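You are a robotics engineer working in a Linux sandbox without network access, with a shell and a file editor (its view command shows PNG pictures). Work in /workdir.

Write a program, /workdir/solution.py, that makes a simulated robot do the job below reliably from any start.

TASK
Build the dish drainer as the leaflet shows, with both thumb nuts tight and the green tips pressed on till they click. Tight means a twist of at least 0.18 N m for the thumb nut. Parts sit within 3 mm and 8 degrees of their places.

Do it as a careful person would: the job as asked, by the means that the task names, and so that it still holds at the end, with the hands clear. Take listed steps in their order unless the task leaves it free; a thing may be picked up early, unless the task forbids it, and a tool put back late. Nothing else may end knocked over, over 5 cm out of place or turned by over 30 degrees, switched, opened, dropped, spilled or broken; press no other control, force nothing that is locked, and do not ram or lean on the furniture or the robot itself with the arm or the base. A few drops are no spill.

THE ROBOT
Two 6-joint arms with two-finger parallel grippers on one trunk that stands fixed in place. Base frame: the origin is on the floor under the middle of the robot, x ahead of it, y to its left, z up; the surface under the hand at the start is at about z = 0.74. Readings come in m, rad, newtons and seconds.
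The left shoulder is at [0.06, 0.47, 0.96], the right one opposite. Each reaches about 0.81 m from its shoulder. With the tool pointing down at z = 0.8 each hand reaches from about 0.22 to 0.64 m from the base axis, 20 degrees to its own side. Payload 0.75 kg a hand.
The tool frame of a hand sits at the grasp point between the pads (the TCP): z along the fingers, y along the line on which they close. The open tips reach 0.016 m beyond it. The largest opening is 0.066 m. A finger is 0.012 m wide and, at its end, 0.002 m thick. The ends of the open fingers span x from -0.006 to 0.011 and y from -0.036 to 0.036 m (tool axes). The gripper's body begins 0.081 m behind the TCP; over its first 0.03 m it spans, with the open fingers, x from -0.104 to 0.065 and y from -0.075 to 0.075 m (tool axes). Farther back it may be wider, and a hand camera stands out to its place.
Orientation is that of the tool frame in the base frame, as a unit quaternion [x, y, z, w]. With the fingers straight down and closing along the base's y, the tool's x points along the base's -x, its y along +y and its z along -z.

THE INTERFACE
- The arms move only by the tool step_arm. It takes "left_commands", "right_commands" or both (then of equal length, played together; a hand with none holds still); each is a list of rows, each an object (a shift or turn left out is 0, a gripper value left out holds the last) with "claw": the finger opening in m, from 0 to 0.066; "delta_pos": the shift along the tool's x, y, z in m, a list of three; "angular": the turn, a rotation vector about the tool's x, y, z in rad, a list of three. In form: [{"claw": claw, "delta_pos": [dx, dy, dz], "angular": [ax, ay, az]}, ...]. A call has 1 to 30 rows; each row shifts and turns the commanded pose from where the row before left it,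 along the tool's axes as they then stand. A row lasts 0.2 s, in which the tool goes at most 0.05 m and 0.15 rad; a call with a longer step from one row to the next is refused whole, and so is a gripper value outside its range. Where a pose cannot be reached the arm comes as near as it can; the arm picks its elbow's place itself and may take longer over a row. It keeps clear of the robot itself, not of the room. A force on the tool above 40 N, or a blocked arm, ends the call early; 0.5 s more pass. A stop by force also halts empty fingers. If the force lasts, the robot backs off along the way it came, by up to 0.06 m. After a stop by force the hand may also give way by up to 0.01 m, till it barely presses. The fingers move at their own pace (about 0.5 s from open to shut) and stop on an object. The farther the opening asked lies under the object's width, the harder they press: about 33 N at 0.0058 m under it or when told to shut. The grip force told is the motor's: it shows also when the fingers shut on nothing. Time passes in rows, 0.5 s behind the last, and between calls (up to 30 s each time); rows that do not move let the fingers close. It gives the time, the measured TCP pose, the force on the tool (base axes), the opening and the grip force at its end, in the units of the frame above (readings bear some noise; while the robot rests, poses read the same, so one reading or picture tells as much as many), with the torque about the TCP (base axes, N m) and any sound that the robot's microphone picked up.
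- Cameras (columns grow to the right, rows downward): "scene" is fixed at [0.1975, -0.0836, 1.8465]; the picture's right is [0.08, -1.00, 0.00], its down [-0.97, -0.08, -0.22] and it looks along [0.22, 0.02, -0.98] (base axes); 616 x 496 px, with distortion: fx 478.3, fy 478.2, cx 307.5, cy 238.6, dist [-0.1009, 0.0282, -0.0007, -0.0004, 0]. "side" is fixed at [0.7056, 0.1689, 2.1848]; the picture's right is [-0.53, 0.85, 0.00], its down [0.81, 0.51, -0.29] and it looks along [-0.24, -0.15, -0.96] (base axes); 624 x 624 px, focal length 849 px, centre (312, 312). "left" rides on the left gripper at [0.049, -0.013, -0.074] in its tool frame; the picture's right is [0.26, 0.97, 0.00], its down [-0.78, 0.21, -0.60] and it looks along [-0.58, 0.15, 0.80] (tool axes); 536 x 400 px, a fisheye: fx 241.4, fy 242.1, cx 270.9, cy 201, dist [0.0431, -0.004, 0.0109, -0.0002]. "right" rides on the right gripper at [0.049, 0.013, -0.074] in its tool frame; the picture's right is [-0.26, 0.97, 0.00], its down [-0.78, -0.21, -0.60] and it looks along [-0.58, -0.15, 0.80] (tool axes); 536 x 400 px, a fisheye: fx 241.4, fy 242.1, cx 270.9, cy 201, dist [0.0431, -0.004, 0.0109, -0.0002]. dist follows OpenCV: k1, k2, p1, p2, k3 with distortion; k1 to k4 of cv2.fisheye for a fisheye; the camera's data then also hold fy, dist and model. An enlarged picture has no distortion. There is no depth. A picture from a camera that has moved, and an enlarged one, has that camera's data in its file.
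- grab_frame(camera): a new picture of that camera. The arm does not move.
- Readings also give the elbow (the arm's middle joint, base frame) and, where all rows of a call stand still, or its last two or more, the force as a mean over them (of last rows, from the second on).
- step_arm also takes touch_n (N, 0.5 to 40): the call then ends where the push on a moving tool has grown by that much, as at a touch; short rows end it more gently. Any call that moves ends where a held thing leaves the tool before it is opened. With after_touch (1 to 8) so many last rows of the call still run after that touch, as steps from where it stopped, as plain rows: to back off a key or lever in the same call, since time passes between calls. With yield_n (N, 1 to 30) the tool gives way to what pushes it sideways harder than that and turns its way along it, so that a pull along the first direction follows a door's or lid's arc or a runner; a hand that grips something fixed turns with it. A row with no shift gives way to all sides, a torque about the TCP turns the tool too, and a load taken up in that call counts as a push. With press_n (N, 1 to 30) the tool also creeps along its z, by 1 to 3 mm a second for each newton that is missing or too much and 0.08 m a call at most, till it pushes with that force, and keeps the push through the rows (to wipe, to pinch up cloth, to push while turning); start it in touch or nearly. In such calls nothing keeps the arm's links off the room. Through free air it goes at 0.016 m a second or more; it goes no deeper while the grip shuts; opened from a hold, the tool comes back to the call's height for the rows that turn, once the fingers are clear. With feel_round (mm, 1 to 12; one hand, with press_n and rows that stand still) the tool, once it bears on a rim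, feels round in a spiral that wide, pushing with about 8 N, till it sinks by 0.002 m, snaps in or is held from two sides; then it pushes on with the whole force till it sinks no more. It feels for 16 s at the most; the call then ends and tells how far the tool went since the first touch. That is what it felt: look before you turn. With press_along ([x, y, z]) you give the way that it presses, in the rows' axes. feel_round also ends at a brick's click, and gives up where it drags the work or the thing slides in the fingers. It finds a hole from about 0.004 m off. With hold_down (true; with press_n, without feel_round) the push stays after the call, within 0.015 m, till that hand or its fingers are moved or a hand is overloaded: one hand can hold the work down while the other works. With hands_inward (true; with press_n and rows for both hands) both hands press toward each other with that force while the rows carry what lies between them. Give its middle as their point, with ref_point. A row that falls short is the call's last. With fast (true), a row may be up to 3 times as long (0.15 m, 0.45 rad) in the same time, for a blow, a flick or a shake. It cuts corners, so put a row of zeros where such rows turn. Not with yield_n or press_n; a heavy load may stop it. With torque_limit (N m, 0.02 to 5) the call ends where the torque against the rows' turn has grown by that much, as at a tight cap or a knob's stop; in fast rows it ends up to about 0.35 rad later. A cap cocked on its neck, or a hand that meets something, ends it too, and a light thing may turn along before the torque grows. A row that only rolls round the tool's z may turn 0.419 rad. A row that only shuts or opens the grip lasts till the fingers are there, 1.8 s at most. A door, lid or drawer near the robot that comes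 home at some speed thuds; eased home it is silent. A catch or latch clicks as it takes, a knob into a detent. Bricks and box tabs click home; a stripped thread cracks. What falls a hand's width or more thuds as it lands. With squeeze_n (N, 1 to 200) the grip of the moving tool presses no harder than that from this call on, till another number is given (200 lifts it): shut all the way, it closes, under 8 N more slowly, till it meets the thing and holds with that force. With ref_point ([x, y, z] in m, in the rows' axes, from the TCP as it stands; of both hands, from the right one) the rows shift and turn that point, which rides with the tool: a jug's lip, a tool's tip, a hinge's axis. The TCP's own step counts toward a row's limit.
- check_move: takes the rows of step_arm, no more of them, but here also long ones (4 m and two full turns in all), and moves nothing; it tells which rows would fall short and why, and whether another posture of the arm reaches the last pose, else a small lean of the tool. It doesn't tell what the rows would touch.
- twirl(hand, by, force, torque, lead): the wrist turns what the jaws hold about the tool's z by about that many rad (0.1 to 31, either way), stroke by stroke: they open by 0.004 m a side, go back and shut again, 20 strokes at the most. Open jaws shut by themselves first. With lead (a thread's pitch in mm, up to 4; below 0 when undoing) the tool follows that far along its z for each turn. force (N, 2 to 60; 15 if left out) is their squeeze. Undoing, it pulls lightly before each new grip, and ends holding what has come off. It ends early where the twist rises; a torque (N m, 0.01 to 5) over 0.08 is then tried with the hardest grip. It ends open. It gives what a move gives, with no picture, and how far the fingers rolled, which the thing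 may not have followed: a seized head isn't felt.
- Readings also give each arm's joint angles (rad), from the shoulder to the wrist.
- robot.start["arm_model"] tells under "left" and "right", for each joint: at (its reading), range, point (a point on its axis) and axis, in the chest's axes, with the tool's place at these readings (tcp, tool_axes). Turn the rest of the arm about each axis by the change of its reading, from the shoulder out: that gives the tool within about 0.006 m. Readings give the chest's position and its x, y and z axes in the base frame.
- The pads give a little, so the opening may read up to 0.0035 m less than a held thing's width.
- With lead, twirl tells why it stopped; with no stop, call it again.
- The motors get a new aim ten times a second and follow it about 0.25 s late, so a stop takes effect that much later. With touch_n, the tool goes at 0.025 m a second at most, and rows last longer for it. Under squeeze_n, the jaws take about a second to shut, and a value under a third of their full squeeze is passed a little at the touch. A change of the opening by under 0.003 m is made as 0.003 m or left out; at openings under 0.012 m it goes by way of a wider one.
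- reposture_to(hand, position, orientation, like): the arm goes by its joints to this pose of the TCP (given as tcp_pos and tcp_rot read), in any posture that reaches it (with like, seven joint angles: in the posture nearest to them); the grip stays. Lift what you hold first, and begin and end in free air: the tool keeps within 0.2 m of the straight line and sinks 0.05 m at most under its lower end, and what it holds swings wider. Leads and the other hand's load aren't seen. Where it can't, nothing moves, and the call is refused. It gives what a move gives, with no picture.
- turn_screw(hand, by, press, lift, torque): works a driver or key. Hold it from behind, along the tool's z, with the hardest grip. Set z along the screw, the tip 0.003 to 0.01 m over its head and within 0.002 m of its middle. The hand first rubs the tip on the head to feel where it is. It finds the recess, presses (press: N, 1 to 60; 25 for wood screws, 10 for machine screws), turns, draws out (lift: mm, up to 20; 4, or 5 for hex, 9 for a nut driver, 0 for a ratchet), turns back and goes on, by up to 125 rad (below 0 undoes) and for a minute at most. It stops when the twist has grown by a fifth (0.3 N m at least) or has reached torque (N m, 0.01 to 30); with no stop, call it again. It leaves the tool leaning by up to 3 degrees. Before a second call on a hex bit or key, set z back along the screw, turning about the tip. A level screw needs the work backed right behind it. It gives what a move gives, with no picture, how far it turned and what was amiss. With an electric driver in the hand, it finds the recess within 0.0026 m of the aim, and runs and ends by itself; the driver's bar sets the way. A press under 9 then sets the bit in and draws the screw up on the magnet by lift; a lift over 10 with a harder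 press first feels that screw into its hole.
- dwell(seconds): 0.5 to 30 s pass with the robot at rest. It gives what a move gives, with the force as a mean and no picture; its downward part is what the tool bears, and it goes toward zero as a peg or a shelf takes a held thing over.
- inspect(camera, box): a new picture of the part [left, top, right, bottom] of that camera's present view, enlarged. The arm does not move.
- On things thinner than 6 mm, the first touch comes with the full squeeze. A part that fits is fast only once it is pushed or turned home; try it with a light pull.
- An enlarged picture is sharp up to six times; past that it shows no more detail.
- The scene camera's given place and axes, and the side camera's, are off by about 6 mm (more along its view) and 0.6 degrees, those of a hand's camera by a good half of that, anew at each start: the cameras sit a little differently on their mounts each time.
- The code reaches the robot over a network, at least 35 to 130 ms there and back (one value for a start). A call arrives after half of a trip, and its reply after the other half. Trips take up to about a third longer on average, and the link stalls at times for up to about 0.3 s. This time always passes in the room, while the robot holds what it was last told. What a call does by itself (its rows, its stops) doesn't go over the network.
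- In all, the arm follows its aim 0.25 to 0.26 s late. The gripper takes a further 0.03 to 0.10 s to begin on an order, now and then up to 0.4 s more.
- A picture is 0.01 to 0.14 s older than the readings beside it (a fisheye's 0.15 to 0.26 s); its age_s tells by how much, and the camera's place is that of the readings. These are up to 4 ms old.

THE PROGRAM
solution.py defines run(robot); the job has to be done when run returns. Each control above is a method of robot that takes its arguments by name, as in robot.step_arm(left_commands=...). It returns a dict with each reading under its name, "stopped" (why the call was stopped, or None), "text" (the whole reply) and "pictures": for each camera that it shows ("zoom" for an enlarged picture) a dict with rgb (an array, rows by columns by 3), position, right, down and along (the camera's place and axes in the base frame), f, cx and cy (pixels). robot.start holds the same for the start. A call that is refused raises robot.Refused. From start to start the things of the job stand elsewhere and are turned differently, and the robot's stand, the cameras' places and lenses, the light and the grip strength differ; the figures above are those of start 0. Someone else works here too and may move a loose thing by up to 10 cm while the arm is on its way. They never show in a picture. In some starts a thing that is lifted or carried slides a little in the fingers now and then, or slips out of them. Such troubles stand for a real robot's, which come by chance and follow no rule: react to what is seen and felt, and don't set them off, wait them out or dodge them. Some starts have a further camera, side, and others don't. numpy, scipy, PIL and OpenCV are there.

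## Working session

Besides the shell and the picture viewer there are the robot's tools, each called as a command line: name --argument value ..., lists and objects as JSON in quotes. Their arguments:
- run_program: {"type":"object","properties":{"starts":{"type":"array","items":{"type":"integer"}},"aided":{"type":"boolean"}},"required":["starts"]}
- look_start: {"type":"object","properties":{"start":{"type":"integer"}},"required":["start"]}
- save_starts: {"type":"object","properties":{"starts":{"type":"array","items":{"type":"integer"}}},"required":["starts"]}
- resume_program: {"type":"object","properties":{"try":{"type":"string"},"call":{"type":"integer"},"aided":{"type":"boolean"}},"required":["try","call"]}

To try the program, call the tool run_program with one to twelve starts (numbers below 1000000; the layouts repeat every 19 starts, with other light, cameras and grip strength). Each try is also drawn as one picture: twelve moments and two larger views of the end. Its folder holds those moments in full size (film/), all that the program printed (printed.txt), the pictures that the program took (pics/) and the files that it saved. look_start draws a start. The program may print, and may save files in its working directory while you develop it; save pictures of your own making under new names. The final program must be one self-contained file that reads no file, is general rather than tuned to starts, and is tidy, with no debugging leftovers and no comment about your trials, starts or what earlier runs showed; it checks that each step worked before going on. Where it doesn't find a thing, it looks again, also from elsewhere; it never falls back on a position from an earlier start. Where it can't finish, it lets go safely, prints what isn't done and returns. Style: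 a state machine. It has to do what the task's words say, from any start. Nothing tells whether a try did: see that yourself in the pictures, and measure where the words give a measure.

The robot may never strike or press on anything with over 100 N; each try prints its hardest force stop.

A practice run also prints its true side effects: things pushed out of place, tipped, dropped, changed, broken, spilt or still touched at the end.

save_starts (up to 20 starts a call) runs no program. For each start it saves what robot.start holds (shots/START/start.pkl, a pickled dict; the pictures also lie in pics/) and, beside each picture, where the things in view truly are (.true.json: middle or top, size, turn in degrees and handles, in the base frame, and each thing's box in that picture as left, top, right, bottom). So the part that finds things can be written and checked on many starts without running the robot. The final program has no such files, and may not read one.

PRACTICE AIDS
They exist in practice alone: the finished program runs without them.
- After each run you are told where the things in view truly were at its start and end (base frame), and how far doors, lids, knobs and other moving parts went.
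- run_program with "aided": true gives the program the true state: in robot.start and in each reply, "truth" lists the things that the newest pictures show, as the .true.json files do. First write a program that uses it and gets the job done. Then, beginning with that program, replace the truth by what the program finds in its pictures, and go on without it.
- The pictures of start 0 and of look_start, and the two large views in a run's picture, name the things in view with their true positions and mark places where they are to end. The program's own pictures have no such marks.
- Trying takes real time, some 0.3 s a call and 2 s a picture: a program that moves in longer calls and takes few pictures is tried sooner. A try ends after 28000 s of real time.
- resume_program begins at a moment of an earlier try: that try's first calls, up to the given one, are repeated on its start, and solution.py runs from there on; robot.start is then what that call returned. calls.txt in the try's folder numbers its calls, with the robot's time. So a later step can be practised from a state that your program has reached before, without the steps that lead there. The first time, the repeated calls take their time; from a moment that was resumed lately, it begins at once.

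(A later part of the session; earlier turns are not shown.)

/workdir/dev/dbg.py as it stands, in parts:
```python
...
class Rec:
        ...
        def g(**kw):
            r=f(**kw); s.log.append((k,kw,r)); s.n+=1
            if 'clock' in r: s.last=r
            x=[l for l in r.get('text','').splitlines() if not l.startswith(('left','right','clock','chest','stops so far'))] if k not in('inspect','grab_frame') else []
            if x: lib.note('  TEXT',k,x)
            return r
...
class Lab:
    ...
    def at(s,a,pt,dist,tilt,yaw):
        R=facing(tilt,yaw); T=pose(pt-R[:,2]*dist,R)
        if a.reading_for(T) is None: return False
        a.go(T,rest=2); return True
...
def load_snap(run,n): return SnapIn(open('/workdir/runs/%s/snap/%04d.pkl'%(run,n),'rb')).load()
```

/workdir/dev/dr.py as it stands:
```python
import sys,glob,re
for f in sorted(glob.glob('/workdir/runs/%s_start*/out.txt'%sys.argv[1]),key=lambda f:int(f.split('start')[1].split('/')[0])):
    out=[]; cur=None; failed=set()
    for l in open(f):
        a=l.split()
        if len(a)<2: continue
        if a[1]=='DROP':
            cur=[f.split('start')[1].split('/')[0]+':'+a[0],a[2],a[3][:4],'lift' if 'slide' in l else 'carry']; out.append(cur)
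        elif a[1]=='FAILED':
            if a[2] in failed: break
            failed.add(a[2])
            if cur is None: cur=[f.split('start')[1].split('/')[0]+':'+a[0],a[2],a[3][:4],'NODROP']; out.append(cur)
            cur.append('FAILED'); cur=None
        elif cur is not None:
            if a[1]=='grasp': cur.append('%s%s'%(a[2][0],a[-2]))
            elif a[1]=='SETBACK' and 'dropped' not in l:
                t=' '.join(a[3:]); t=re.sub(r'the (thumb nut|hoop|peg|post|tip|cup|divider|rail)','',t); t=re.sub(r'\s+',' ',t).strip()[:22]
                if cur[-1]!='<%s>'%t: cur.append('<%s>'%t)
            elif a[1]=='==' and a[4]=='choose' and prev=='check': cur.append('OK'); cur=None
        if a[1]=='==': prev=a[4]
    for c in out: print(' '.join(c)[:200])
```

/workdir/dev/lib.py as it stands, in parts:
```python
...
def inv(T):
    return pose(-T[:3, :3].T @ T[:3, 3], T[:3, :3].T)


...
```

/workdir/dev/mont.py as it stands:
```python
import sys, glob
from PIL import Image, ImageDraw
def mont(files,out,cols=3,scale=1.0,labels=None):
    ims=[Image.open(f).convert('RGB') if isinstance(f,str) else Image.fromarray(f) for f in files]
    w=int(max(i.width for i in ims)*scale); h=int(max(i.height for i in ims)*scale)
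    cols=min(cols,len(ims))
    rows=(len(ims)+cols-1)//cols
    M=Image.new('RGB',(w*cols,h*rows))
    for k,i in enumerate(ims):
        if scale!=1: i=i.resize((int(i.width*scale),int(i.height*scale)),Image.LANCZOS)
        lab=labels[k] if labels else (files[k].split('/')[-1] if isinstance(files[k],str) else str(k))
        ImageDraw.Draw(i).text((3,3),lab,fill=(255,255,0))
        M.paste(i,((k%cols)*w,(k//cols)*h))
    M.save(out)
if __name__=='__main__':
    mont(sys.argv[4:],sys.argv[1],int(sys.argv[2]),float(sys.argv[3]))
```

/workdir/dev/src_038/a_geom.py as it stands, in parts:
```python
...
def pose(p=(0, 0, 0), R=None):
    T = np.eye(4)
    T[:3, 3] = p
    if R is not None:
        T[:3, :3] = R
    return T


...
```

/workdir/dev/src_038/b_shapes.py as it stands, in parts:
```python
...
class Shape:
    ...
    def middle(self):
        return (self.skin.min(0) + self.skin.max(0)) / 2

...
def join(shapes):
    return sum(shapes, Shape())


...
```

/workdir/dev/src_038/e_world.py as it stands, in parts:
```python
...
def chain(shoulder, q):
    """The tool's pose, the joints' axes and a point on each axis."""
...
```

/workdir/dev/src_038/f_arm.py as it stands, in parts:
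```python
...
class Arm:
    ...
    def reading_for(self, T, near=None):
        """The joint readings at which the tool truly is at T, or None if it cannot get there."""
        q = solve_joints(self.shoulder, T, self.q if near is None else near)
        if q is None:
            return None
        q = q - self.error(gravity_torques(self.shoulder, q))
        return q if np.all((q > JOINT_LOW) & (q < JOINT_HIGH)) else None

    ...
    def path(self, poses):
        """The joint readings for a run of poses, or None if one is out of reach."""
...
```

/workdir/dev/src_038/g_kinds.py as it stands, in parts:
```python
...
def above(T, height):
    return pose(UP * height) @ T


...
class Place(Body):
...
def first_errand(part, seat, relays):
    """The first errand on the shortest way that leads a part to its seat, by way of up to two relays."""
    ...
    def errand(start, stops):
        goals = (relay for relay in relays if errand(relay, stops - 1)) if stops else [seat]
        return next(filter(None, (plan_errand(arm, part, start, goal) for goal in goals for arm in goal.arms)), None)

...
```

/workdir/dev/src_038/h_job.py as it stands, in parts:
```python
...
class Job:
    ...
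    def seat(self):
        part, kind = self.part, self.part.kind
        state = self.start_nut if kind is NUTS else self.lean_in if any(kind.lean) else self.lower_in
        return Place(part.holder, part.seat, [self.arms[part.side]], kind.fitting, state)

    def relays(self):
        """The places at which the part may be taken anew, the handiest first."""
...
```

```bash
cd /workdir; python3 dev/dr.py 038 | cut -c1-220 | head -100
```

```text
1:119 0 post carry OK
1:251 1 post carry r90 <a pose lies beyond the> <the right hand found n> FAILED
1:406 5 cup carry r15 OK
1:528 6 divi carry r45 <the right arm fell sho> <no hand has a way to b> FAILED
1:756 8 hoop lift l0 OK
1:819 9 hoop carry <is nowhere to be seen> FAILED
1:1184 13 peg lift r20 <is not where it was> <no hand has a way to b> l90 <stopped in row 5 (left> <no hand has a way to b> FAILED
2:96 0 post lift l0 <is not where it was> l55 l0 OK
2:341 2 rail lift r15 <is not where it was> r15 OK
2:615 5 cup carry r0 OK
2:805 7 hoop lift l0 OK
2:869 8 hoop lift l0 <is not where it was> l0 <is not where it was> l0 <is not where it was> l0 <is not where it was> l0 OK
2:1094 13 peg carry r90 r0 <the fingers did not ge> r0 <the fingers did not ge> r0 <the fingers did not ge> r0 <the fingers did not ge> <the right arm fell sho> r0 OK
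4:178 1 post carry <is not to be seen in i> l55 r0 OK
4:363 2 rail carry r20 OK
4:669 5 cup carry r0 OK
4:749 6 divi carry <no hand has a way to b> FAILED
4:977 7 hoop carry l55 <the left arm fell shor> FAILED
4:1109 8 hoop lift l0 OK
4:1288 13 peg lift <is not to be seen in i> l90 l30 l30 r55 <is not where it was> r0 OK
4:1803 17 tip carry r0 OK
6:100 0 post carry l0 OK
6:212 1 post carry r0 OK
6:542 5 cup lift r0 OK
6:648 6 divi carry r55 <the right arm fell sho> r55 <the right arm fell sho> r55 <the right arm fell sho> r55 <the right arm fell sho> r55 <the right arm fell sho> r55 <the right arm fell sho> r55 <th
6:858 8 hoop lift <is nowhere to be seen> FAILED
6:1194 12 peg lift r10 <is not where it was> r0 <is not where it was> <is nowhere to be seen> FAILED
7:291 3 thum lift r0 l0 OK
7:553 5 cup lift r0 OK
7:709 7 hoop carry r75 l45 <is 4.6 mm and 4 degree> l35 <is 1.5 mm and 3 degree> l30 OK
7:930 8 hoop lift l5 OK
7:1000 9 hoop carry <is nowhere to be seen> FAILED
7:1312 16 tip carry <no hand has a way to b> FAILED
7:1654 17 tip carry r0 OK
8:126 0 post lift <the base is not to be > l90 l0 <the fingers did not ge> l0 <the fingers did not ge> l0 <the fingers did not ge> l0 <the fingers did not ge> l0 <the fingers did not ge> l0 <the finge
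8:443 1 post carry r0 OK
8:665 5 cup NODROP FAILED
8:827 7 hoop NODROP FAILED
8:921 8 hoop NODROP FAILED
8:1055 9 hoop NODROP FAILED
8:1416 16 tip lift r0 OK
8:1480 17 tip lift r0 OK
11:91 0 post carry l0 OK
11:300 2 rail lift r20 <the fingers missed> r20 <a pose lies beyond the> r15 OK
11:629 5 cup carry r0 <stopped in row 4 (righ> r0 OK
11:807 7 hoop lift l0 <is not where it was> l0 <is not where it was> l0 OK
11:927 9 hoop carry l0 <is not where it was> l0 OK
11:1040 12 peg carry r0 OK
11:1227 16 tip carry r0 OK
11:1291 17 tip lift r0 OK
12:124 0 post carry <is not to be seen in i> l90 l0 <the fingers did not ge> l0 <the left arm fell shor> l0 OK
12:331 1 post lift <stopped in row 15 (rig> r90 r0 OK
12:566 2 rail lift r15 OK
12:684 3 thum carry l0 OK
12:952 6 divi carry r90 r45 OK
12:1114 7 hoop carry l55 <is 2.7 mm and 3 degree> l5 OK
12:1242 8 hoop lift l0 OK
12:1306 9 hoop lift l0 <stopped in row 8 (left> l0 OK
12:1430 12 peg carry r0 OK
12:1561 16 tip carry r0 <is not where it was> r0 <is not where it was> r0 <is not where it was> r0 <is not where it was> r0 <is not where it was> r0 <is not where it was> r0 <is not where it was> FAIL
13:245 3 thum lift r0 l0 OK
13:569 6 divi carry r90 r55 OK
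13:740 8 hoop lift l0 OK
13:805 9 hoop carry <is nowhere to be seen> FAILED
13:1006 12 peg carry OK
13:1180 17 tip carry r0 OK
15:222 2 rail lift r20 OK
15:327 3 thum lift l0 OK
15:552 5 cup lift r0 OK
15:784 9 hoop lift l0 OK
15:894 12 peg carry <no hand has a way to b> FAILED
16:91 0 post carry l15 OK
16:202 1 post carry r65 <is not where it was> r55 <is not where it was> r55 <is not where it was> <no hand has a way to b> r65 <is not where it was> r65 <is not where it was> FAILED
16:502 5 cup carry l0 r0 OK
16:640 6 divi carry r45 <the right arm fell sho> r45 <the right arm fell sho> r45 <the right arm fell sho> r45 <the right arm fell sho> r45 <the right arm fell sho> r45 <the right arm fell sho> r45 <t
16:823 7 hoop carry l55 <is 3.1 mm and 4 degree> l0 <is 2.4 mm and 4 degree> l0 OK
16:1335 12 peg carry r0 OK
16:1442 13 peg lift OK
16:1499 16 tip carry r55 r0 OK
16:1622 17 tip carry r20 r20 <does not go home> <the base is not to be > FAILED
17:164 1 post lift r90 <the right arm fell sho> FAILED
17:429 6 divi carry <no hand has a way to b> FAILED
17:661 8 hoop lift l0 <is not where it was> l0 <is not where it was> l0 OK
17:1014 12 peg NODROP FAILED
```

```bash
cd /workdir; cat > dev/fs.py <<'E'
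from dbg import *
def rep(run,n,kind):
    fs=sorted(glob.glob('/workdir/runs/%s/snap/*.pkl'%run)); ns=[int(os.path.basename(f)[:4]) for f in fs]
    j,st=load_snap(run,n); n2=[k for k in ns if k>n][0]; j2,st2=load_snap(run,n2)
    p=j.part
    if kind=='fetch':
        e=first_errand(p,j.seat(),list(j.relays())); arm=e.arm; g=e.grasp
        top = at(p.pose(), p.shape.skin)[:, 2].max() - (p.pose() @ g.tool)[2, 3]
        T=above(p.pose()@g.tool,top+.03)
    else:
        arm=j.errand.arm; T=above(j.errand.place.parent.pose()@j.errand.T,.02)@inv(p.T)
    q=arm.reading_for(T,np.array([0,0,1.5,0,1.2,0])); a2=j2.arms[arm.side]
    print(run,st,st2,arm.side,'part',p.middle()*1e3,'\n start',arm.q,'\n want',q,T[:3,3],T[:3,2],'wrist',chain(arm.shoulder,q)[2][3],'elbow',chain(arm.shoulder,q)[2][2],'\n got ',a2.q,a2.pose()[:3,3],a2.pose()[:3,2],'wrist',chain(arm.shoulder,a2.q)[2][3])
    o=[a for a in j2.arms.values() if a.side!=arm.side][0]; print(' other',o.pose()[:3,3])
rep('038_start6',368,'fetch'); rep('038_start16',300,'fetch'); rep('038_start1',309,'fetch'); rep('038_start17',112,'set'); rep('038_start4',502,'set')
E
cd dev; timeout 200 python3 fs.py; grep -h TEXT ../runs/038_start{6,16,17,4,1}/out.txt | cut -d' ' -f2- | sed 's/[0-9.]\+/N/g' | sort | uniq -c | sort -rn | cut -c1-300 | head -20; sed -n 300,320p ../runs/038_start6/out.txt | cut -c1-400
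```

```text
038_start6 fetch recover right part [ 286.44 -121.44  767.74] 
 start [1.15 0.48 1.3  0.07 1.41 1.16] 
 want [ 1.06  0.21  2.46 -2.37  0.11 -0.58] [ 0.25 -0.16  0.81] [ 0.33  0.42 -0.85] wrist [ 0.19 -0.25  0.98] elbow [ 0.12 -0.37  1.24] 
 got  [ 1.06  0.21  2.45  0.74 -0.08  2.56] [ 0.25 -0.16  0.81] [ 0.3   0.42 -0.85] wrist [ 0.19 -0.24  0.98]
 other [0.31 0.45 1.03]
038_start16 fetch recover right part [288.29 -46.84 767.17] 
 start [1.09 0.39 1.45 0.05 1.33 1.02] 
 want [ 1.48  0.63  1.73 -0.94  0.98 -1.05] [ 0.24 -0.04  0.81] [ 0.66 -0.04 -0.75] wrist [ 0.1  -0.03  0.96] elbow [ 0.08 -0.25  1.17] 
 got  [ 1.42  0.59  1.68 -0.78  1.03 -0.74] [ 0.25 -0.05  0.82] [ 0.58 -0.12 -0.8 ] wrist [ 0.13 -0.03  0.98]
 other [0.31 0.45 1.03]
038_start1 fetch recover right part [296.11 -86.95 768.36] 
 start [0.96 0.21 1.7  0.01 1.28 0.17] 
 want [ 1.47  0.54  1.93 -1.03  0.9  -0.95] [ 0.24 -0.09  0.81] [ 0.69 -0.03 -0.73] wrist [ 0.1  -0.08  0.95] elbow [ 0.08 -0.27  1.19] 
 got  [ 1.47  0.46  1.93 -0.97  0.95 -1.06] [ 0.24 -0.09  0.84] [ 0.68 -0.04 -0.73] wrist [ 0.1  -0.08  0.98]
 other [0.31 0.45 1.03]
038_start17 set_down recover right part [ 601.98 -390.05  790.47] 
 start [ 0.14  0.93  0.97  0.04  1.22 -0.05] 
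 want [ 1.47  1.07  1.35 -1.72  1.68  2.37] [ 0.31 -0.    0.87] [ 0.98 -0.1   0.19] wrist [0.11 0.02 0.83] elbow [ 0.09 -0.18  1.05] 
 got  [ 1.47  0.97  1.42 -1.73  1.67  2.34] [ 0.31 -0.    0.9 ] [ 0.98 -0.09  0.2 ] wrist [0.11 0.01 0.86]
 other [0.31 0.45 1.03]
038_start4 set_down recover left part [335.04  85.39 802.66] 
 start [-0.79  0.37  2.12 -1.18  0.46 -1.31] 
 want [-1.24  0.56  1.81  0.74  0.3   2.03] [ 0.26 -0.01  0.8 ] [ 0.36 -0.42 -0.83] wrist [0.19 0.07 0.97] elbow [0.13 0.27 1.18] 
 got  [-1.19  0.54  1.85 -2.23 -0.22 -1.15] [ 0.28 -0.01  0.81] [ 0.37 -0.48 -0.8 ] wrist [0.21 0.09 0.97]
 other [ 0.31 -0.45  1.03]
     15   TEXT step_arm ['heard: thud']
      9   TEXT step_arm ['the right wrist leant on something, up to N N']
      5   TEXT step_arm ['stopped in row N (right hand): the force on the tool passed its limit at N N (the readings are from after the stop); the commanded pose is now the measured one']
      4   TEXT step_arm ['stopped in row N (left hand): the torque grew by the amount asked; the commanded pose is now the measured one']
      3   TEXT step_arm ['heard: snap']
      1   TEXT step_arm ['stopped in row N (left hand): the force on the tool passed its limit at N N (the readings are from after the stop); the commanded pose is now the measured one']
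680 sighting 0.8106 [320. -84. 766.] [-0.65 -0.76  0.05]
680   see 108 r divider OK sh 0.92 d [-0.2 -1.4  0.4] [-1.7 -0.3 -1. ]
680 == call 368 choose divider
680 == call 368 fetch divider
680 errand lower_in cup [0. 0. 6.] [0. 0. 1.]
680 grasp right [-10.44   0.   102.36] 55 36
701   see 109 r divider OK sh 0.82 d [ 4.2  1.4 -1.6] [0.4 0.2 1.3] k1 [0.23 0.82]
703 SETBACK fetch the right arm fell short of its way
703 == call 372 recover divider
707 == call 375 search divider
716   see 110 r base OK sh 0.72 d [ 0.4 -0.2 -0.1] [0.  0.  0.1] k0 [0.72 0.73]
716   see 111 r divider OK sh 0.99 d [ 3.9  0.  -0.9] [-0.6  0.9 -1.1]
716 == call 380 choose divider
716 == call 380 fetch divider
716 errand lower_in cup [0. 0. 6.] [0. 0. 1.]
716 grasp right [-10.44   0.   102.36] 55 36
720 SETBACK fetch the right arm fell short of its way
720 == call 381 recover divider
724 == call 384 search divider
731   see 112 r base OK sh 0.86 d [-0.   0.1 -0.1] [0.  0.  0.1]
731   see 113 r divider OK sh 0.98 d [ 0.3 -0.3 -0.5] [ 0.1  0.  -0. ]
```

```bash
cd /workdir; awk '$1>=1555 && $1<=1650' runs/038_start12/out.txt | sed 's/  */ /g' | cut -c1-150 | head -40; echo; awk '$1>=200 && $1<=330' runs/038_start16/out.txt | sed 's/  */ /g' | cut -c1-150 | head -40; echo;  grep -A14 -m1 'fetch peg' runs/038_start17/out.txt | sed 's/  */ /g' | cut -c1-150
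```

```text
1555 at [ 1.14 0.09 0.09 -0.05 -0.02 0.11]
1559 see 289 r tip OK sh 0.94 d [-0.8 0.3 -0.5] [-0.1 -0.6 0.3]
1559 held [ 1.09 0.16 -0.3 0.2 -0.07 0.71] 19.8 33.1
1559 == call 869 lower_in tip
1561 DROP 16 tip right travel [ 463. -306.] from 852
1562 TEXT step_arm ['heard: thud']
1563 SETBACK lower_in dropped
1563 == call 872 recover tip
1569 == call 876 search tip
1574 see 290 r tray OK sh 0.86 d [-0.5 -0.3 0.1] [ 0. -0.1 -0. ]
1574 see 291 r tip NO sh 0.00 d [0. 0. 0.] [0. 0. 0.] k0 [0. 0.02]
1577 see 292 r tray OK sh 0.75 d [0.4 0.1 0.1] [-0. 0. 0.] k0 [0.75 0.73]
1577 see 293 r tip NO sh 0.00 d [-0.4 -0.2 0. ] [-0. 0.1 0.1] k0 [0. 0.]
1579 see 294 r tray OK sh 0.73 d [ 0.1 -0. 0. ] [0. 0. 0.] k0 [0.73 0.73]
1579 sighting 0.6512 [ 435. -256. 771.] [-0.66 0.75 -0. ]
1579 see 295 r tip NO sh 0.56 d [ 0.1 -0.3 0.4] [-0.1 1.7 -2.7]
1586 see 296 r tray OK sh 0.76 d [ 0.2 -0.6 -0. ] [ 0.1 0. -0. ] k0 [0.76 0.76]
1586 sighting 0.5159 [ 427. -249. 760.] [ 0.01 -0.01 1. ]
1586 see 297 r tip NO sh 0.42 d [0.5 2.6 1.9] [ 0.1 -0.5 1.3]
1594 see 298 r tray OK sh 0.71 d [0.1 0.1 0.2] [-0. 0. -0.] k0 [0.71 0.73]
1594 sighting 0.72 [ 430. -251. 761.] [ 0.04 -0.02 1. ]
1594 see 299 r tip OK sh 0.70 d [-0.2 0.1 -0.8] [1.1 0.4 0.8]
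1594 == call 896 choose tip
1594 == call 896 fetch tip
1594 errand lower_in peg [ 0. 0. 100.] [0. 0. 1.]
1594 grasp right [ 1.3 0.75 19. ] 0 21
1601 see 300 r tip NO sh 0.25 d [-0.4 -1.5 0.9] [ 0.1 -0.5 1.4] k0 [0.25 0.24]
1601 SETBACK fetch the tip is not where it was
1601 == call 898 recover tip
1606 == call 901 search tip
1608 see 301 r tray OK sh 0.82 d [-0.1 -0.5 0. ] [ 0.1 -0. -0. ]
1608 see 302 r tip OK sh 0.77 d [ 0.2 -0.7 1.5] [-5.7 9.9 11.4] k1 [0.49 0.77]
1608 == call 904 choose tip
1608 == call 904 fetch tip
1608 errand lower_in peg [ 0. 0. 100.] [0. 0. 1.]
1608 grasp right [ 0.75 -1.3 19. ] 0 21
1614 see 303 r tip NO sh 0.39 d [ 1.1 -0.8 1.3] [ 0.9 -0.5 -1.3] k0 [0.39 0.35]
1614 SETBACK fetch the tip is not where it was
1614 == call 906 recover tip
1619 == call 909 search tip

202 DROP 1 post right travel [ 474. -145.] from 883
204 TEXT step_arm ['heard: thud']
205 SETBACK lean_in dropped
205 == call 101 recover post
208 == call 104 search post
216 see 035 r base OK sh 0.99 d [-2. -1.2 0.8] [ 0.1 -0.3 -0.1]
216 see 036 r tray OK sh 0.87 d [0.5 1.2 0.5] [-0. 0. -0.1]
216 see 037 r post NO sh 0.33 d [ 8.9 -0.6 -0.3] [-0.2 -1.7 -0.9] k0 [0.33 0.33]
220 see 038 r tray OK sh 0.70 d [-0.1 -0.1 0.1] [ 0. -0. 0.] k0 [0.7 0.69]
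220 see 039 r post NO sh 0.05 d [-0.7 -1.4 -0.5] [-0.7 0.6 0.2] k0 [0.05 0.04]
224 see 040 r base OK sh 0.99 d [0.5 1.3 0.2] [-0.1 0. 0.1]
224 see 041 r tray OK sh 0.86 d [0.2 0.1 0.4] [-0. 0. -0.]
224 sighting 0.5456 [ 469. -143. 767.] [-0.01 -1. 0. ]
224 see 042 r post OK sh 0.82 d [ 0.6 -0.4 -0.7] [ 0.1 -0.6 0. ]
224 == call 116 choose post
224 == call 116 fetch post
224 errand set_down base [ 5. -40. 0.] [0. 0. 1.]
224 grasp right [-12.08 0. 123.39] 65 14
242 see 043 r post NO sh 0.47 d [-5. -1.1 1. ] [ 1.1 -3.8 14.1] k1 [0.16 0.47]
242 SETBACK fetch the post is not where it was
242 == call 118 recover post
247 == call 121 search post
252 see 044 r base OK sh 1.00 d [-0.3 0.3 0.4] [-0. -0.1 0. ]
252 see 045 r tray OK sh 0.77 d [0.2 0.1 0.1] [-0. 0. -0.] k0 [0.77 0.76]
252 see 046 r post NO sh 0.51 d [ 0.1 0.9 -0.7] [ 0.4 -0.4 0.4] k0 [0.51 0.5 ]
255 see 047 r tray OK sh 0.70 d [ 0.1 -0.3 -0.2] [ 0. 0. -0.] k0 [0.7 0.71]
255 see 048 r post NO sh 0.03 d [-0.9 1.1 0.2] [0.6 1. 0.3] k0 [0.03 0.04]
258 see 049 r base OK sh 0.98 d [-0.5 -0.2 0.6] [ 0. -0.1 -0. ]
258 see 050 r tray OK sh 0.76 d [0.1 0.1 0.1] [-0. 0. -0.] k0 [0.76 0.76]
258 sighting 0.5165 [ 470. -144. 767.] [-0.01 -1. -0. ]
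258 see 051 r post NO sh 0.57 d [ 0.1 -1. 2.7] [ 0.1 1. -0.2]
273 see 052 r base OK sh 0.97 d [ 0.3 0. -0.3] [ 0. 0. -0.]
273 see 053 r tray OK sh 0.76 d [ 0.2 -0.1 0.1] [-0. 0. 0.] k0 [0.76 0.76]
288 see 054 r tray OK sh 0.77 d [-0. -0.3 -0.1] [ 0. -0. -0.1] k0 [0.77 0.78]
288 sighting 0.5083 [ 413. -202. 740.] [0.02 0.02 1. ]
288 see 055 r post NO sh 0.45 d [-0.4 -0.5 -0. ] [-0.3 -0.3 0.4]
288 sighting 0.4898 [ 411. -199. 765.] [-0. 0.02 1. ]
288 see 056 r post NO sh 0.43 d [-0.4 0.1 -0.3] [-0.4 1.1 -1.8]
288 sighting 0.4585 [ 434. -207. 747.] [ 0.26 0.97 -0. ]
288 see 057 r post NO sh 0.46 d [-0.8 -0.5 -0.8] [-0.8 0. -0. ]

958 == call 524 fetch peg
958 errand lean_in base [ 50. -15. -18.] [0. 0. 1.]
958 grasp right [-0.65 2.41 66. ] 0 14
963 see 156 r peg OK sh 0.86 d [ 0. 0.2 -0.1] [ 0.6 -0.1 0.7]
968 at [-1.99 -2.04 -1.09 -0.03 0.09 -0.12]
972 see 157 r peg OK sh 0.81 d [-0.7 2.6 -1.5] [-2. 0.6 1. ]
972 held [-2.84 0.05 -3.56 -0.58 -2.28 0.33] 12.6 30.7
972 == call 531 lean_in peg
976 see 158 r base NO sh 0.46 d [ 0.5 0.5 -0.2] [-0.1 0.1 -0.1] k0 [0.46 0.45 0.45 0.45]
976 SETBACK lean_in the base is not to be seen
976 == call 533 recover peg
982 see 159 r peg OK sh 0.94 d [-0.1 -0.7 1.4] [-0.4 0.1 -0.2]
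982 == call 537 lean_in peg
984 see 160 r base NO sh 0.47 d [-0. 0.5 0.1] [-0.1 0. -0. ] k0 [0.47 0.47 0.47 0.47]
984 SETBACK lean_in the base is not to be seen
```

```bash
cd /workdir; cat dev/ov.py; python3 - <<'E'
import sys; sys.path.insert(0,'dev')
import cv2,numpy as np
from mont import mont
L=[('12',295),('12',299),('12',300),('12',302),('16','042'),('16','043'),('17',158),('2',None)]
ims=[cv2.imread('runs/038_start%s/ov/%s.jpg'%(s,n))[...,::-1].copy() for s,n in L if n]
mont(ims,'pics/m.png',4,.8)
E
```

```text
import sys,cv2; sys.path.insert(0,'/workdir/dev'); from mont import mont
run=sys.argv[1]; ims=[cv2.imread('/workdir/runs/%s/ov/%03d.jpg'%(run,int(k)))[...,::-1].copy() for k in sys.argv[2:]]
mont(ims,'/workdir/pics/m.png',min(4,len(ims)),.7 if len(ims)>3 else .9)
```

View /workdir/pics/m.png

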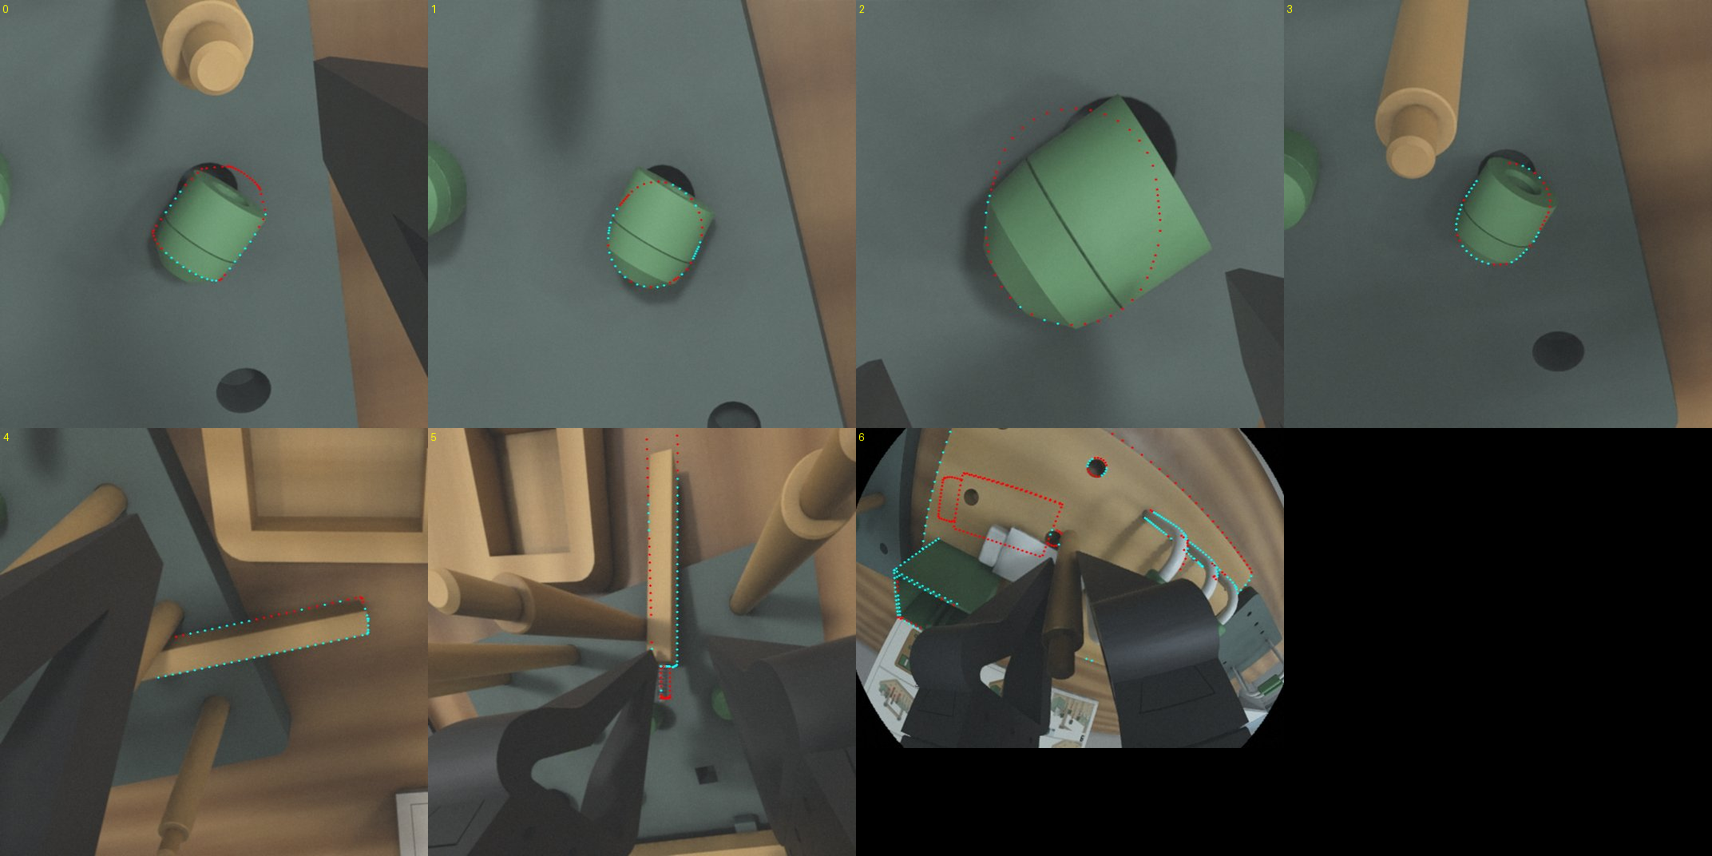

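```bash
cd /workdir; python3 - <<'E'
import sys; sys.path.insert(0,'dev')
import cv2,numpy as np,re
from mont import mont
ims=[]
for s,t in(('1',819),('6',858),('7',1000),('13',805)):
    L=[l for l in open('runs/038_start%s/out.txt'%s) if l.split()[0].isdigit() and t<=int(l.split()[0])<t+60]
    n=[l.split()[2] for l in L if ' see ' in l and (' base ' in l or ' tray ' in l)]
    print(s,L[0].strip(),n[:6]); 
    print(''.join(l[:110].rstrip()+'\n' for l in L if 'sighting' in l)[:400])
    for k in (n[0],n[-1]):
        ims.append(cv2.imread('runs/038_start%s/ov/%s.jpg'%(s,k))[...,::-1].copy())
mont(ims,'pics/m.png',4,.9)
E
```

```text
1 819 DROP 9 hoop left travel [378. 165.] from 787 ['152', '153', '155', '157', '158', '159']

6 858 DROP 8 hoop left slide [430. 189.] from 775 ['134', '136', '138', '139', '140', '141']

7 1000 DROP 9 hoop left travel [339.  37.] from 926 ['180', '181', '183', '185', '186', '187']

13 805 DROP 9 hoop left travel [385. 175.] from 788 ['141', '142', '144', '146', '147', '148']
```

View /workdir/pics/m.png

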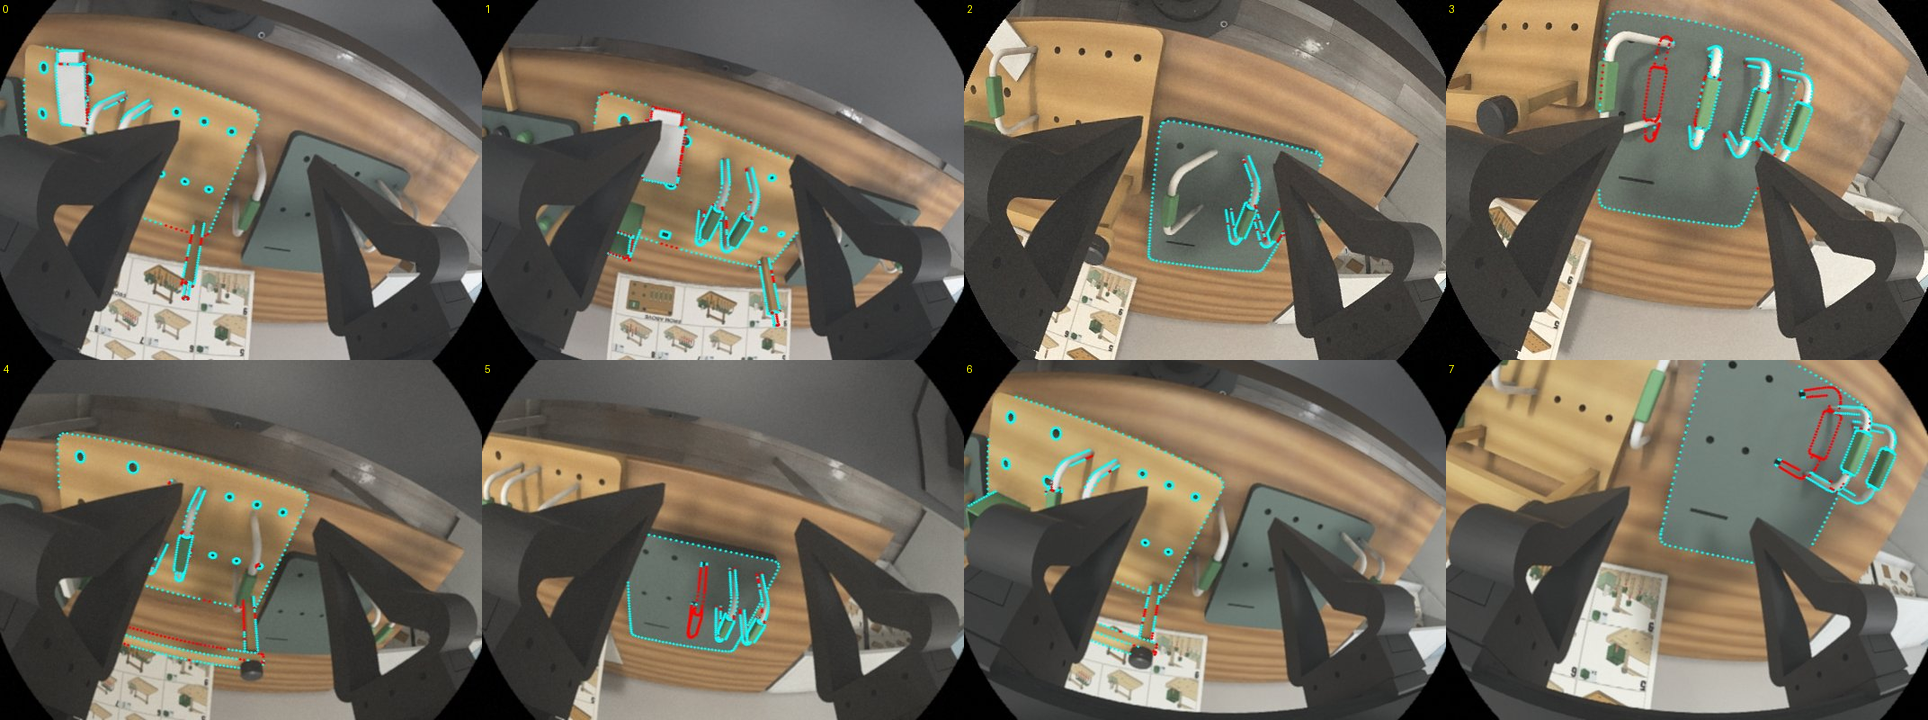

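```bash
cd /workdir; cat src/d_view.py; ls runs/038_start1/pics | head -5; ls runs/038_start1/pics | wc -l
```

```text
# ---------------------------------------------------------------- pictures

def camera_pose(picture):
    u, _, vt = np.linalg.svd(np.array([picture[k] for k in ('right', 'down', 'along')], float).T)
    return pose(picture['position'], u @ vt)


class View:
    """A picture with its lens. Points and twists are in the camera's frame."""

    def __init__(self, picture, camera):
        self.camera = camera
        self.rgb = np.asarray(picture['rgb'], np.float32)
        self.size = np.array(self.rgb.shape[1::-1])
        self.focal = np.array([picture['f'], picture.get('fy', picture['f'])])
        self.centre = np.array([picture['cx'], picture['cy']])
        self.model, self.dist = picture.get('model'), picture.get('dist')
        self.blurred = {}

    def pixels(self, points):
        xy, z = points[..., :2], points[..., 2:]
        if self.model == 'fisheye':
            r = np.maximum(norm(xy)[..., None], 1e-12)
            angle = np.arctan2(r, z)
            xy = xy * angle * np.polyval([*self.dist[3::-1], 1], angle ** 2) / r
        else:
            xy = xy / np.maximum(z, 1e-3)
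            if self.model:
                k1, k2, p1, p2, k3 = self.dist
                r2 = np.minimum(norm(xy)[..., None] ** 2, 1.)
                xy = xy * (np.polyval([k3, k2, k1, 1], r2) + 2 * (xy @ [p2, p1])[..., None]) + r2 * [p2, p1]
        return xy * self.focal + self.centre

    def shows(self, uv, border=4):
        inside = np.all((uv > border) & (uv < self.size - 1 - border), -1)
        if self.model == 'fisheye':
            inside &= norm(uv - self.centre) < .51 * self.size[0] - border
        return inside

    def colours(self, uv, blur):
        if blur not in self.blurred:
            self.blurred[blur] = cv2.GaussianBlur(self.rgb, (0, 0), blur)
        uv = uv.astype(np.float32)
        return cv2.remap(self.blurred[blur], uv[..., 0], uv[..., 1], cv2.INTER_LINEAR,
                         borderMode=cv2.BORDER_REPLICATE)


def likeness(rgb, colour):
    """How well pixels match a colour, from 0 to 1, given that colours are paler in the dark."""
    chroma = np.log((rgb[..., ::2] + 4) / (rgb[..., 1:2] + 4))
    return np.exp(-(norm(chroma - colour * np.clip(rgb[..., 1:2] / 130, .6, 1)) / .28) ** 4)


def strength(step, lit):
    """The size of steps in colour. Lit faces' borders count by their drop in brightness alone."""
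    mean = step.mean(-1)
    return np.where(lit[:, None], mean, np.hypot(mean, 1.5 * norm(step - mean[..., None])))


class Outline:
    """The edges of a shape that a view should show, with the shape at T before the camera."""

    def __init__(self, view, shape, T, hulls):
        self.view = view
        eye = inv(T)[:3, 3]
        E = shape.edges
        facing = np.stack([((eye - E[:, :3]) * E[:, k:k + 3]).sum(1) > 0 for k in (6, 9)], 1)
        border = facing[:, 0] != facing[:, 1]
        keep = np.where(E[:, 12] == RIM, facing[:, 0], border | (facing[:, 0] & (E[:, 12] == CREASE)))
        E, border = E[keep], border[keep]
        points = at(T, E[:, :3])
        uv = view.pixels(points)
        keep = view.shows(uv)
        keep[keep] = ~(pierces(shape.hulls, eye, E[keep, :3], -.5 * MM)
                       | pierces(hulls, np.zeros(3), points[keep], .3 * MM))
        E, border, self.points, self.uv = E[keep], border[keep], points[keep], uv[keep]
        self.lit, self.colour = E[:, 12] == RIM, E[:, 14:]
        self.border = border & ~self.lit
        self.weight = E[:, 13] * np.where(border | self.lit, 1, .3)
        outward = np.where(self.lit[:, None], E[:, 9:12], E[:, 6:9] + E[:, 9:12])
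        along, across = (view.pixels(self.points + 1e-4 * d @ T[:3, :3].T) - self.uv for d in (E[:, 3:6], outward))
        normal = unit(along[:, ::-1] * [1, -1])
        self.normal = normal * np.where((across * normal).sum(1) < 0, -1, 1)[:, None]

    def jacobian(self, about):
        """How far each edge moves outward, in pixels, with a twist about a point."""
        slope = np.stack([((self.view.pixels(self.points + d) - self.uv) * self.normal).sum(1)
                          for d in 1e-5 * np.eye(3)], 1) / 1e-5
        return np.hstack([slope, np.cross(self.points - about, slope)])

    def colour_fit(self, inner, outer, pick):
        match, beyond = (likeness(c, self.colour[pick, None]) for c in (inner, outer))
        return (.15 + .85 * match) * (1 - .45 * beyond * self.border[pick, None])

    def rate(self, twists, about, blur, clear=.2):
        """How well the picture bears out each of these twists of the shape, from 0 to 1."""
        total = np.cumsum(self.weight)
        pick = np.searchsorted(total, (np.arange(70) + .5) / 70 * total[-1])
        points, reach = self.points[pick, None], (1 + blur) * self.normal[pick, None]
        lever = np.cross(twists[:, 3:], points - about)
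        uv = self.view.pixels(points + twists[:, :3] + lever + .5 * np.cross(twists[:, 3:], lever))
        inner, outer = self.view.colours(uv - reach, blur), self.view.colours(uv + reach, blur)
        contrast = strength(inner - outer, self.lit[pick]) / (np.maximum(inner, outer).mean(-1) + 15)
        edge = np.tanh(np.maximum(contrast, 0) / clear) * self.colour_fit(inner, outer, pick)
        return (edge * self.view.shows(uv)).mean(0)

    def offsets(self, reach):
        """The distance in pixels to the likeliest edge near each point, and how clear that edge is."""
        s = np.arange(-reach - 3.5, reach + 3.6, .5)
        line = self.view.colours(self.uv[:, None] + s[:, None] * self.normal[:, None], .7)
        level = line.mean(-1)
        slope = strength(line[:, :-4] - line[:, 4:], self.lit)
        before, here, after = slope[:, 2:-4], slope[:, 3:-3], slope[:, 4:-2]
        offset = s[5:-5] + .25 * (before - after) / np.minimum(before - 2 * here + after, -1e-6)
        clarity = here / (np.maximum(level[:, 1:-9], level[:, 9:-1]) + 15)
        clarity *= (here >= before) & (here > after) * (clarity > .025)
        clarity = np.minimum(clarity / .12, 1) * self.colour_fit(line[:, 1:-9], line[:, 9:-1], slice(None))
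        best = np.arange(len(line)), (clarity * np.exp(-(np.clip(offset, -99, 99) / reach) ** 2)).argmax(1)
        return np.clip(offset[best], -99, 99), clarity[best]


def refine_fit(view, shape, T, hulls, about, firmness, twist):
    """Draws a shape's edges onto those near them in the picture, beginning at a twist.

    Returns the twist, its information matrix, and the weights of the confirmed and of all visible edges.
    """
    noise = .25 * np.sqrt(max(1., view.focal[0] / 400))
    for reach in (6, 4, 3, 2.5, 2.5):
        outline = Outline(view, shape, twisted(T, twist, about), hulls)
        if outline.weight.sum() < 5:
            return twist, None, 0., 1.
        offset, clarity = outline.offsets(reach)
        J = outline.jacobian(about + twist[:3])
        trust = outline.weight * clarity / (noise ** 2 * max(1., outline.weight.sum() / 25))
        change = np.zeros(6)
        for k in range(5):
            tolerance = max(.5 * reach * .8 ** k, 3 * noise)
            w = trust / (1 + ((offset - J @ change) / tolerance) ** 2) ** 2
            info = J.T @ (J * w[:, None])
            change = np.linalg.solve(info + firmness, J.T @ (w * offset) - firmness @ twist)
        twist = np.r_[twist[:3] + change[:3], rotvec(rot(change[3:]) @ rot(twist[3:]))]
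    confirmed = (np.abs(offset - J @ change) < 4 * noise) * np.minimum(2 * clarity, 1)
    return twist, info, confirmed @ outline.weight, outline.weight.sum()


def fit_shape(view, shape, T, hulls, about, spread, rng):
    """Fits a shape expected at T, within the covariance spread of twists about a point.

    Returns the twist found, its information matrix and the share of the outline that was confirmed.
    """
    outline = Outline(view, shape, T, hulls)
    expected = outline.weight.sum()
    if expected < 5:
        return None, None, 0.
    spread = spread + 1e-12 * np.eye(6)
    root, firmness = np.linalg.cholesky(spread), np.linalg.inv(spread)
    doubt = np.percentile(norm(outline.jacobian(about) @ root), 75)
    guesses, width = np.zeros((1, 6)), 1.2
    while doubt * width > 1.5:
        count = int(np.clip(60 * doubt * width, 600, 8000))
        guesses = np.vstack([guesses, guesses[np.arange(count) % len(guesses)] + width * rng.normal(size=(count, 6))])
        blur = float(np.clip(np.round(doubt * width / 8), 1, 5))
        score = outline.rate(guesses @ root.T, about, blur) - .003 * norm(guesses) ** 2
        guesses, width = guesses[np.argsort(-score)[:20]], width * .35
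    fits = []
    for start in np.unique([np.zeros(6), root @ guesses[0]], axis=0):
        twist, info, confirmed, shown = refine_fit(view, shape, T, hulls, about, firmness, start)
        fits.append((twist, info, confirmed / max(shown, .9 * expected)))
    return max(fits, key=lambda fit: fit[2] - .001 * fit[0] @ firmness @ fit[0])


000_left.json
000_left.png
000_right.json
000_right.png
000_scene.json
438
```

```bash
cd /workdir; cat src/a_geom.py src/b_shapes.py; cat dev/s7.py | head -40
```

```text
import collections
import functools
import itertools

import cv2
import numpy as np
from scipy.spatial import ConvexHull
from scipy.spatial.transform import Rotation

# ---------------------------------------------------------------- geometry

MM = 1e-3
DEG = np.pi / 180
UP = np.array([0., 0., 1.])


def rot(v):
    return Rotation.from_rotvec(v).as_matrix()


def rotvec(R):
    return Rotation.from_matrix(R).as_rotvec()


def Rx(a):
    c, s = np.cos(a), np.sin(a)
    return np.array([[1, 0, 0], [0, c, -s], [0, s, c]])


def Ry(a):
    c, s = np.cos(a), np.sin(a)
    return np.array([[c, 0, s], [0, 1, 0], [-s, 0, c]])


def Rz(a):
    c, s = np.cos(a), np.sin(a)
    return np.array([[c, -s, 0], [s, c, 0], [0, 0, 1]])


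def pose(p=(0, 0, 0), R=None):
    T = np.eye(4)
    T[:3, 3] = p
    if R is not None:
        T[:3, :3] = R
    return T


def mm(x=0., y=0., z=0., R=None):
    """A pose whose shift is given in millimetres."""
    return pose(np.array([x, y, z]) * MM, R)


def inv(T):
    return pose(-T[:3, :3].T @ T[:3, 3], T[:3, :3].T)


def at(T, points):
    return np.asarray(points, float) @ T[:3, :3].T + T[:3, 3]


def norm(v):
    return np.linalg.norm(v, axis=-1)


def unit(v):
    return v / np.maximum(norm(v), 1e-12)[..., None]


def yaw_of(T):
    return np.arctan2(T[1, 0], T[0, 0])


def wrap(angle, period=2 * np.pi):
    return (angle + period / 2) % period - period / 2


def twisted(T, twist, about):
    """T shifted by twist[:3] and turned by twist[3:] about a point."""
    return pose(about + twist[:3], rot(twist[3:])) @ pose(-about) @ T


def twist_between(A, B, about):
    D = B @ inv(A)
    return np.r_[at(D, about) - about, rotvec(D[:3, :3])]


def blend(A, B, share):
    return twisted(A, share * twist_between(A, B, A[:3, 3]), A[:3, 3])


def line(A, B, pace):
    """Poses from A to B, no farther apart than the pace."""
    twist = twist_between(A, B, A[:3, 3])
    count = int(max(norm(twist[:3]), .25 * norm(twist[3:])) / pace) + 1
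    return [blend(A, B, (k + 1) / count) for k in range(count)]


# ---------------------------------------------------------------- shapes (mm)

# Colours as (log red/green, log blue/green).
WOOD, TEAL, GREEN, GREY = (.25, -.45), (-.17, -.05), (-.42, -.46), (.02, -.02)
SMOOTH, CREASE, RIM = 0, 1, 2


class Shape:
    """A body's visible edges (points with their faces' normals), its convex pieces and points on those."""

    def __init__(self, edges=np.zeros((0, 16)), hulls=(), skin=np.zeros((0, 3))):
        self.edges, self.hulls, self.skin = edges, list(hulls), skin

    def __add__(self, other):
        return Shape(np.vstack([self.edges, other.edges]), self.hulls + other.hulls,
                     np.vstack([self.skin, other.skin]))

    def moved(self, T):
        edges = self.edges.copy()
        edges[:, :12] = (edges[:, :12].reshape(-1, 3) @ T[:3, :3].T).reshape(-1, 12)
        edges[:, :3] += T[:3, 3]
        return Shape(edges, [hull @ inv(T) for hull in self.hulls], at(T, self.skin))

    def showing(self, keep):
        return Shape(self.edges[keep], self.hulls, self.skin)

    def middle(self):
        return (self.skin.min(0) + self.skin.max(0)) / 2

    def distance(self, points):
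        """No more than the distance from each point to the shape."""
        return np.min([(planes[:, :3] @ points.T + planes[:, 3:]).max(0) for planes in self.hulls], 0)


def join(shapes):
    return sum(shapes, Shape())


def disc(radius, z, n=36):
    a = np.arange(n) * 2 * np.pi / n
    return np.stack([radius * np.cos(a), radius * np.sin(a), np.full(n, z)], 1)


def oblong(width, depth, radius, z, n=4):
    ring = []
    for k, (sx, sy) in enumerate([(1, 1), (-1, 1), (-1, -1), (1, -1)]):
        for a in (k + np.linspace(0, 1, n if radius else 1)) * np.pi / 2:
            ring.append([sx * (width / 2 - radius) + radius * np.cos(a),
                         sy * (depth / 2 - radius) + radius * np.sin(a), z])
    return np.array(ring)


def edge_points(starts, ends, faces_a, faces_b, colour, step, kind=None):
    rows = []
    for a, b, na, nb in zip(*(np.reshape(x, (-1, 3)) for x in (starts, ends, faces_a, faces_b))):
        length = norm(b - a)
        count = max(1, round(length / step))
        sort = kind or (CREASE if na @ nb < .5 else SMOOTH)
        for t in (np.arange(count) + .5) / count:
            rows.append(np.r_[(a + t * (b - a)) * MM, unit(b - a), na, nb, sort,
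                              min(1., length / count / step), colour])
    return np.array(rows)


def solid(points):
    """A convex piece that only hides things or stands in the way."""
    hull = ConvexHull(np.reshape(points, (-1, 3)) * MM)
    corners = hull.points[hull.simplices]
    shares = np.linspace(0, 1, int(np.ptp(hull.points, axis=0).max() / (8 * MM)) + 2)[:, None, None, None]
    skin = (shares * corners + (1 - shares) * np.roll(corners, 1, 1)).reshape(-1, 3)
    skin = skin[np.unique(np.floor(skin / (7 * MM)), axis=0, return_index=True)[1]]
    return Shape(hulls=[np.unique(hull.equations.round(6), axis=0)], skin=np.vstack([hull.points, skin]))


def block(width, depth, low, high):
    return solid([oblong(width, depth, 0, low), oblong(width, depth, 0, high)])


def loft(rings, colour, step=3., convex=True):
    """The skin over a stack of rings, closed at both ends."""
    rings = np.array(rings, float)
    ahead = np.roll(rings, -1, 1)
    sides = unit(np.cross(ahead[1:] - rings[:-1], rings[1:] - ahead[:-1]))
    caps = [np.tile(unit(np.cross(r, np.roll(r, -1, 0)).sum(0)), (1, len(r), 1)) for r in rings[[0, -1]]]
    faces = np.concatenate([-caps[0], sides, caps[1]])
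    edges = np.vstack([edge_points(rings[:-1], rings[1:], np.roll(sides, 1, 1), sides, colour, step),
                       edge_points(rings, ahead, faces[:-1], faces[1:], colour, step)])
    stride = max(1, rings.shape[1] // 12)
    return Shape(edges) + (solid(rings[:, ::stride]) if convex else Shape())


def lathe(profile, colour, step=3.):
    return loft([disc(r, z) for r, z in profile], colour, step)


def bevelled(width, depth, low, high, radius, colour, step=3.):
    insets = [(.9, low), (.3, low + .3 * radius), (0, low + radius),
              (0, high - radius), (.3, high - .3 * radius), (.9, high)]
    rings = [oblong(width - 2 * k * radius, depth - 2 * k * radius, (1 - k) * radius, z) for k, z in insets]
    return loft(rings, colour, step, convex=False) + block(width - radius / 2, depth - radius / 2, low, high)


def rim(ring, hole, colour, step=3.):
    """The border of a lit top face, round a hole or round the outside."""
    ahead = np.roll(ring, -1, 0)
    wall = unit(np.cross(ahead - ring, UP)) * (-1 if hole else 1)
    return Shape(edge_points(ring, ahead, np.tile(UP, (len(ring), 1)), wall, colour, step, RIM))


def pierces(hulls, eye, points, margin):
    """Which of the sight lines from the eye to the points pass through a convex piece."""
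    hit = np.zeros(len(points), bool)
    for planes in hulls:
        start = planes[:, :3] @ eye + planes[:, 3] - margin
        rate = (points - eye) @ planes[:, :3].T
        t = -start / np.where(np.abs(rate) < 1e-12, 1e-12, rate)
        enter = np.where(rate < 0, t, 0).max(1)
        leave = np.where(rate >= 0, t, 1).min(1)
        hit |= np.maximum(enter, 0) < np.minimum(leave, 1)
    return hit


def gap(a, b, T):
    """No more than the distance between two shapes, with b at the pose T in a's frame."""
    return min(a.distance(at(T, b.skin)).min(), b.distance(at(inv(T), a.skin)).min())


import sys,pickle,time; sys.path.insert(0,'/workdir/dev')
from dbg import *
import dbg
lay=pickle.load(open('/workdir/dev/layouts.pkl','rb'))
class R: pass
obs=World.observe; SH=[]
def spy(w,*a,**k):
    ok=obs(w,*a,**k); SH.append(round(LAST['r'][2],2)); return ok
World.observe=spy
for k in range(19):
  out=[]
  for seed in range(3):
    r=R(); r.start=pickle.load(open('/workdir/shots/%d/start.pkl'%k,'rb')); j=Job(r); j.world.rng=np.random.default_rng(seed); SH.clear()
    try: j.survey()
    except AttributeError: pass
    e=max(norm((A[:2,3]-b.pose()[:2,3]))*1e3 for A,b in zip(lay[k],[j.base,*j.trays.values()]))
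    out.append('%s %.0f'%(' '.join('%.2f'%x for x in SH),e))
  print(k,' | '.join(out))
```

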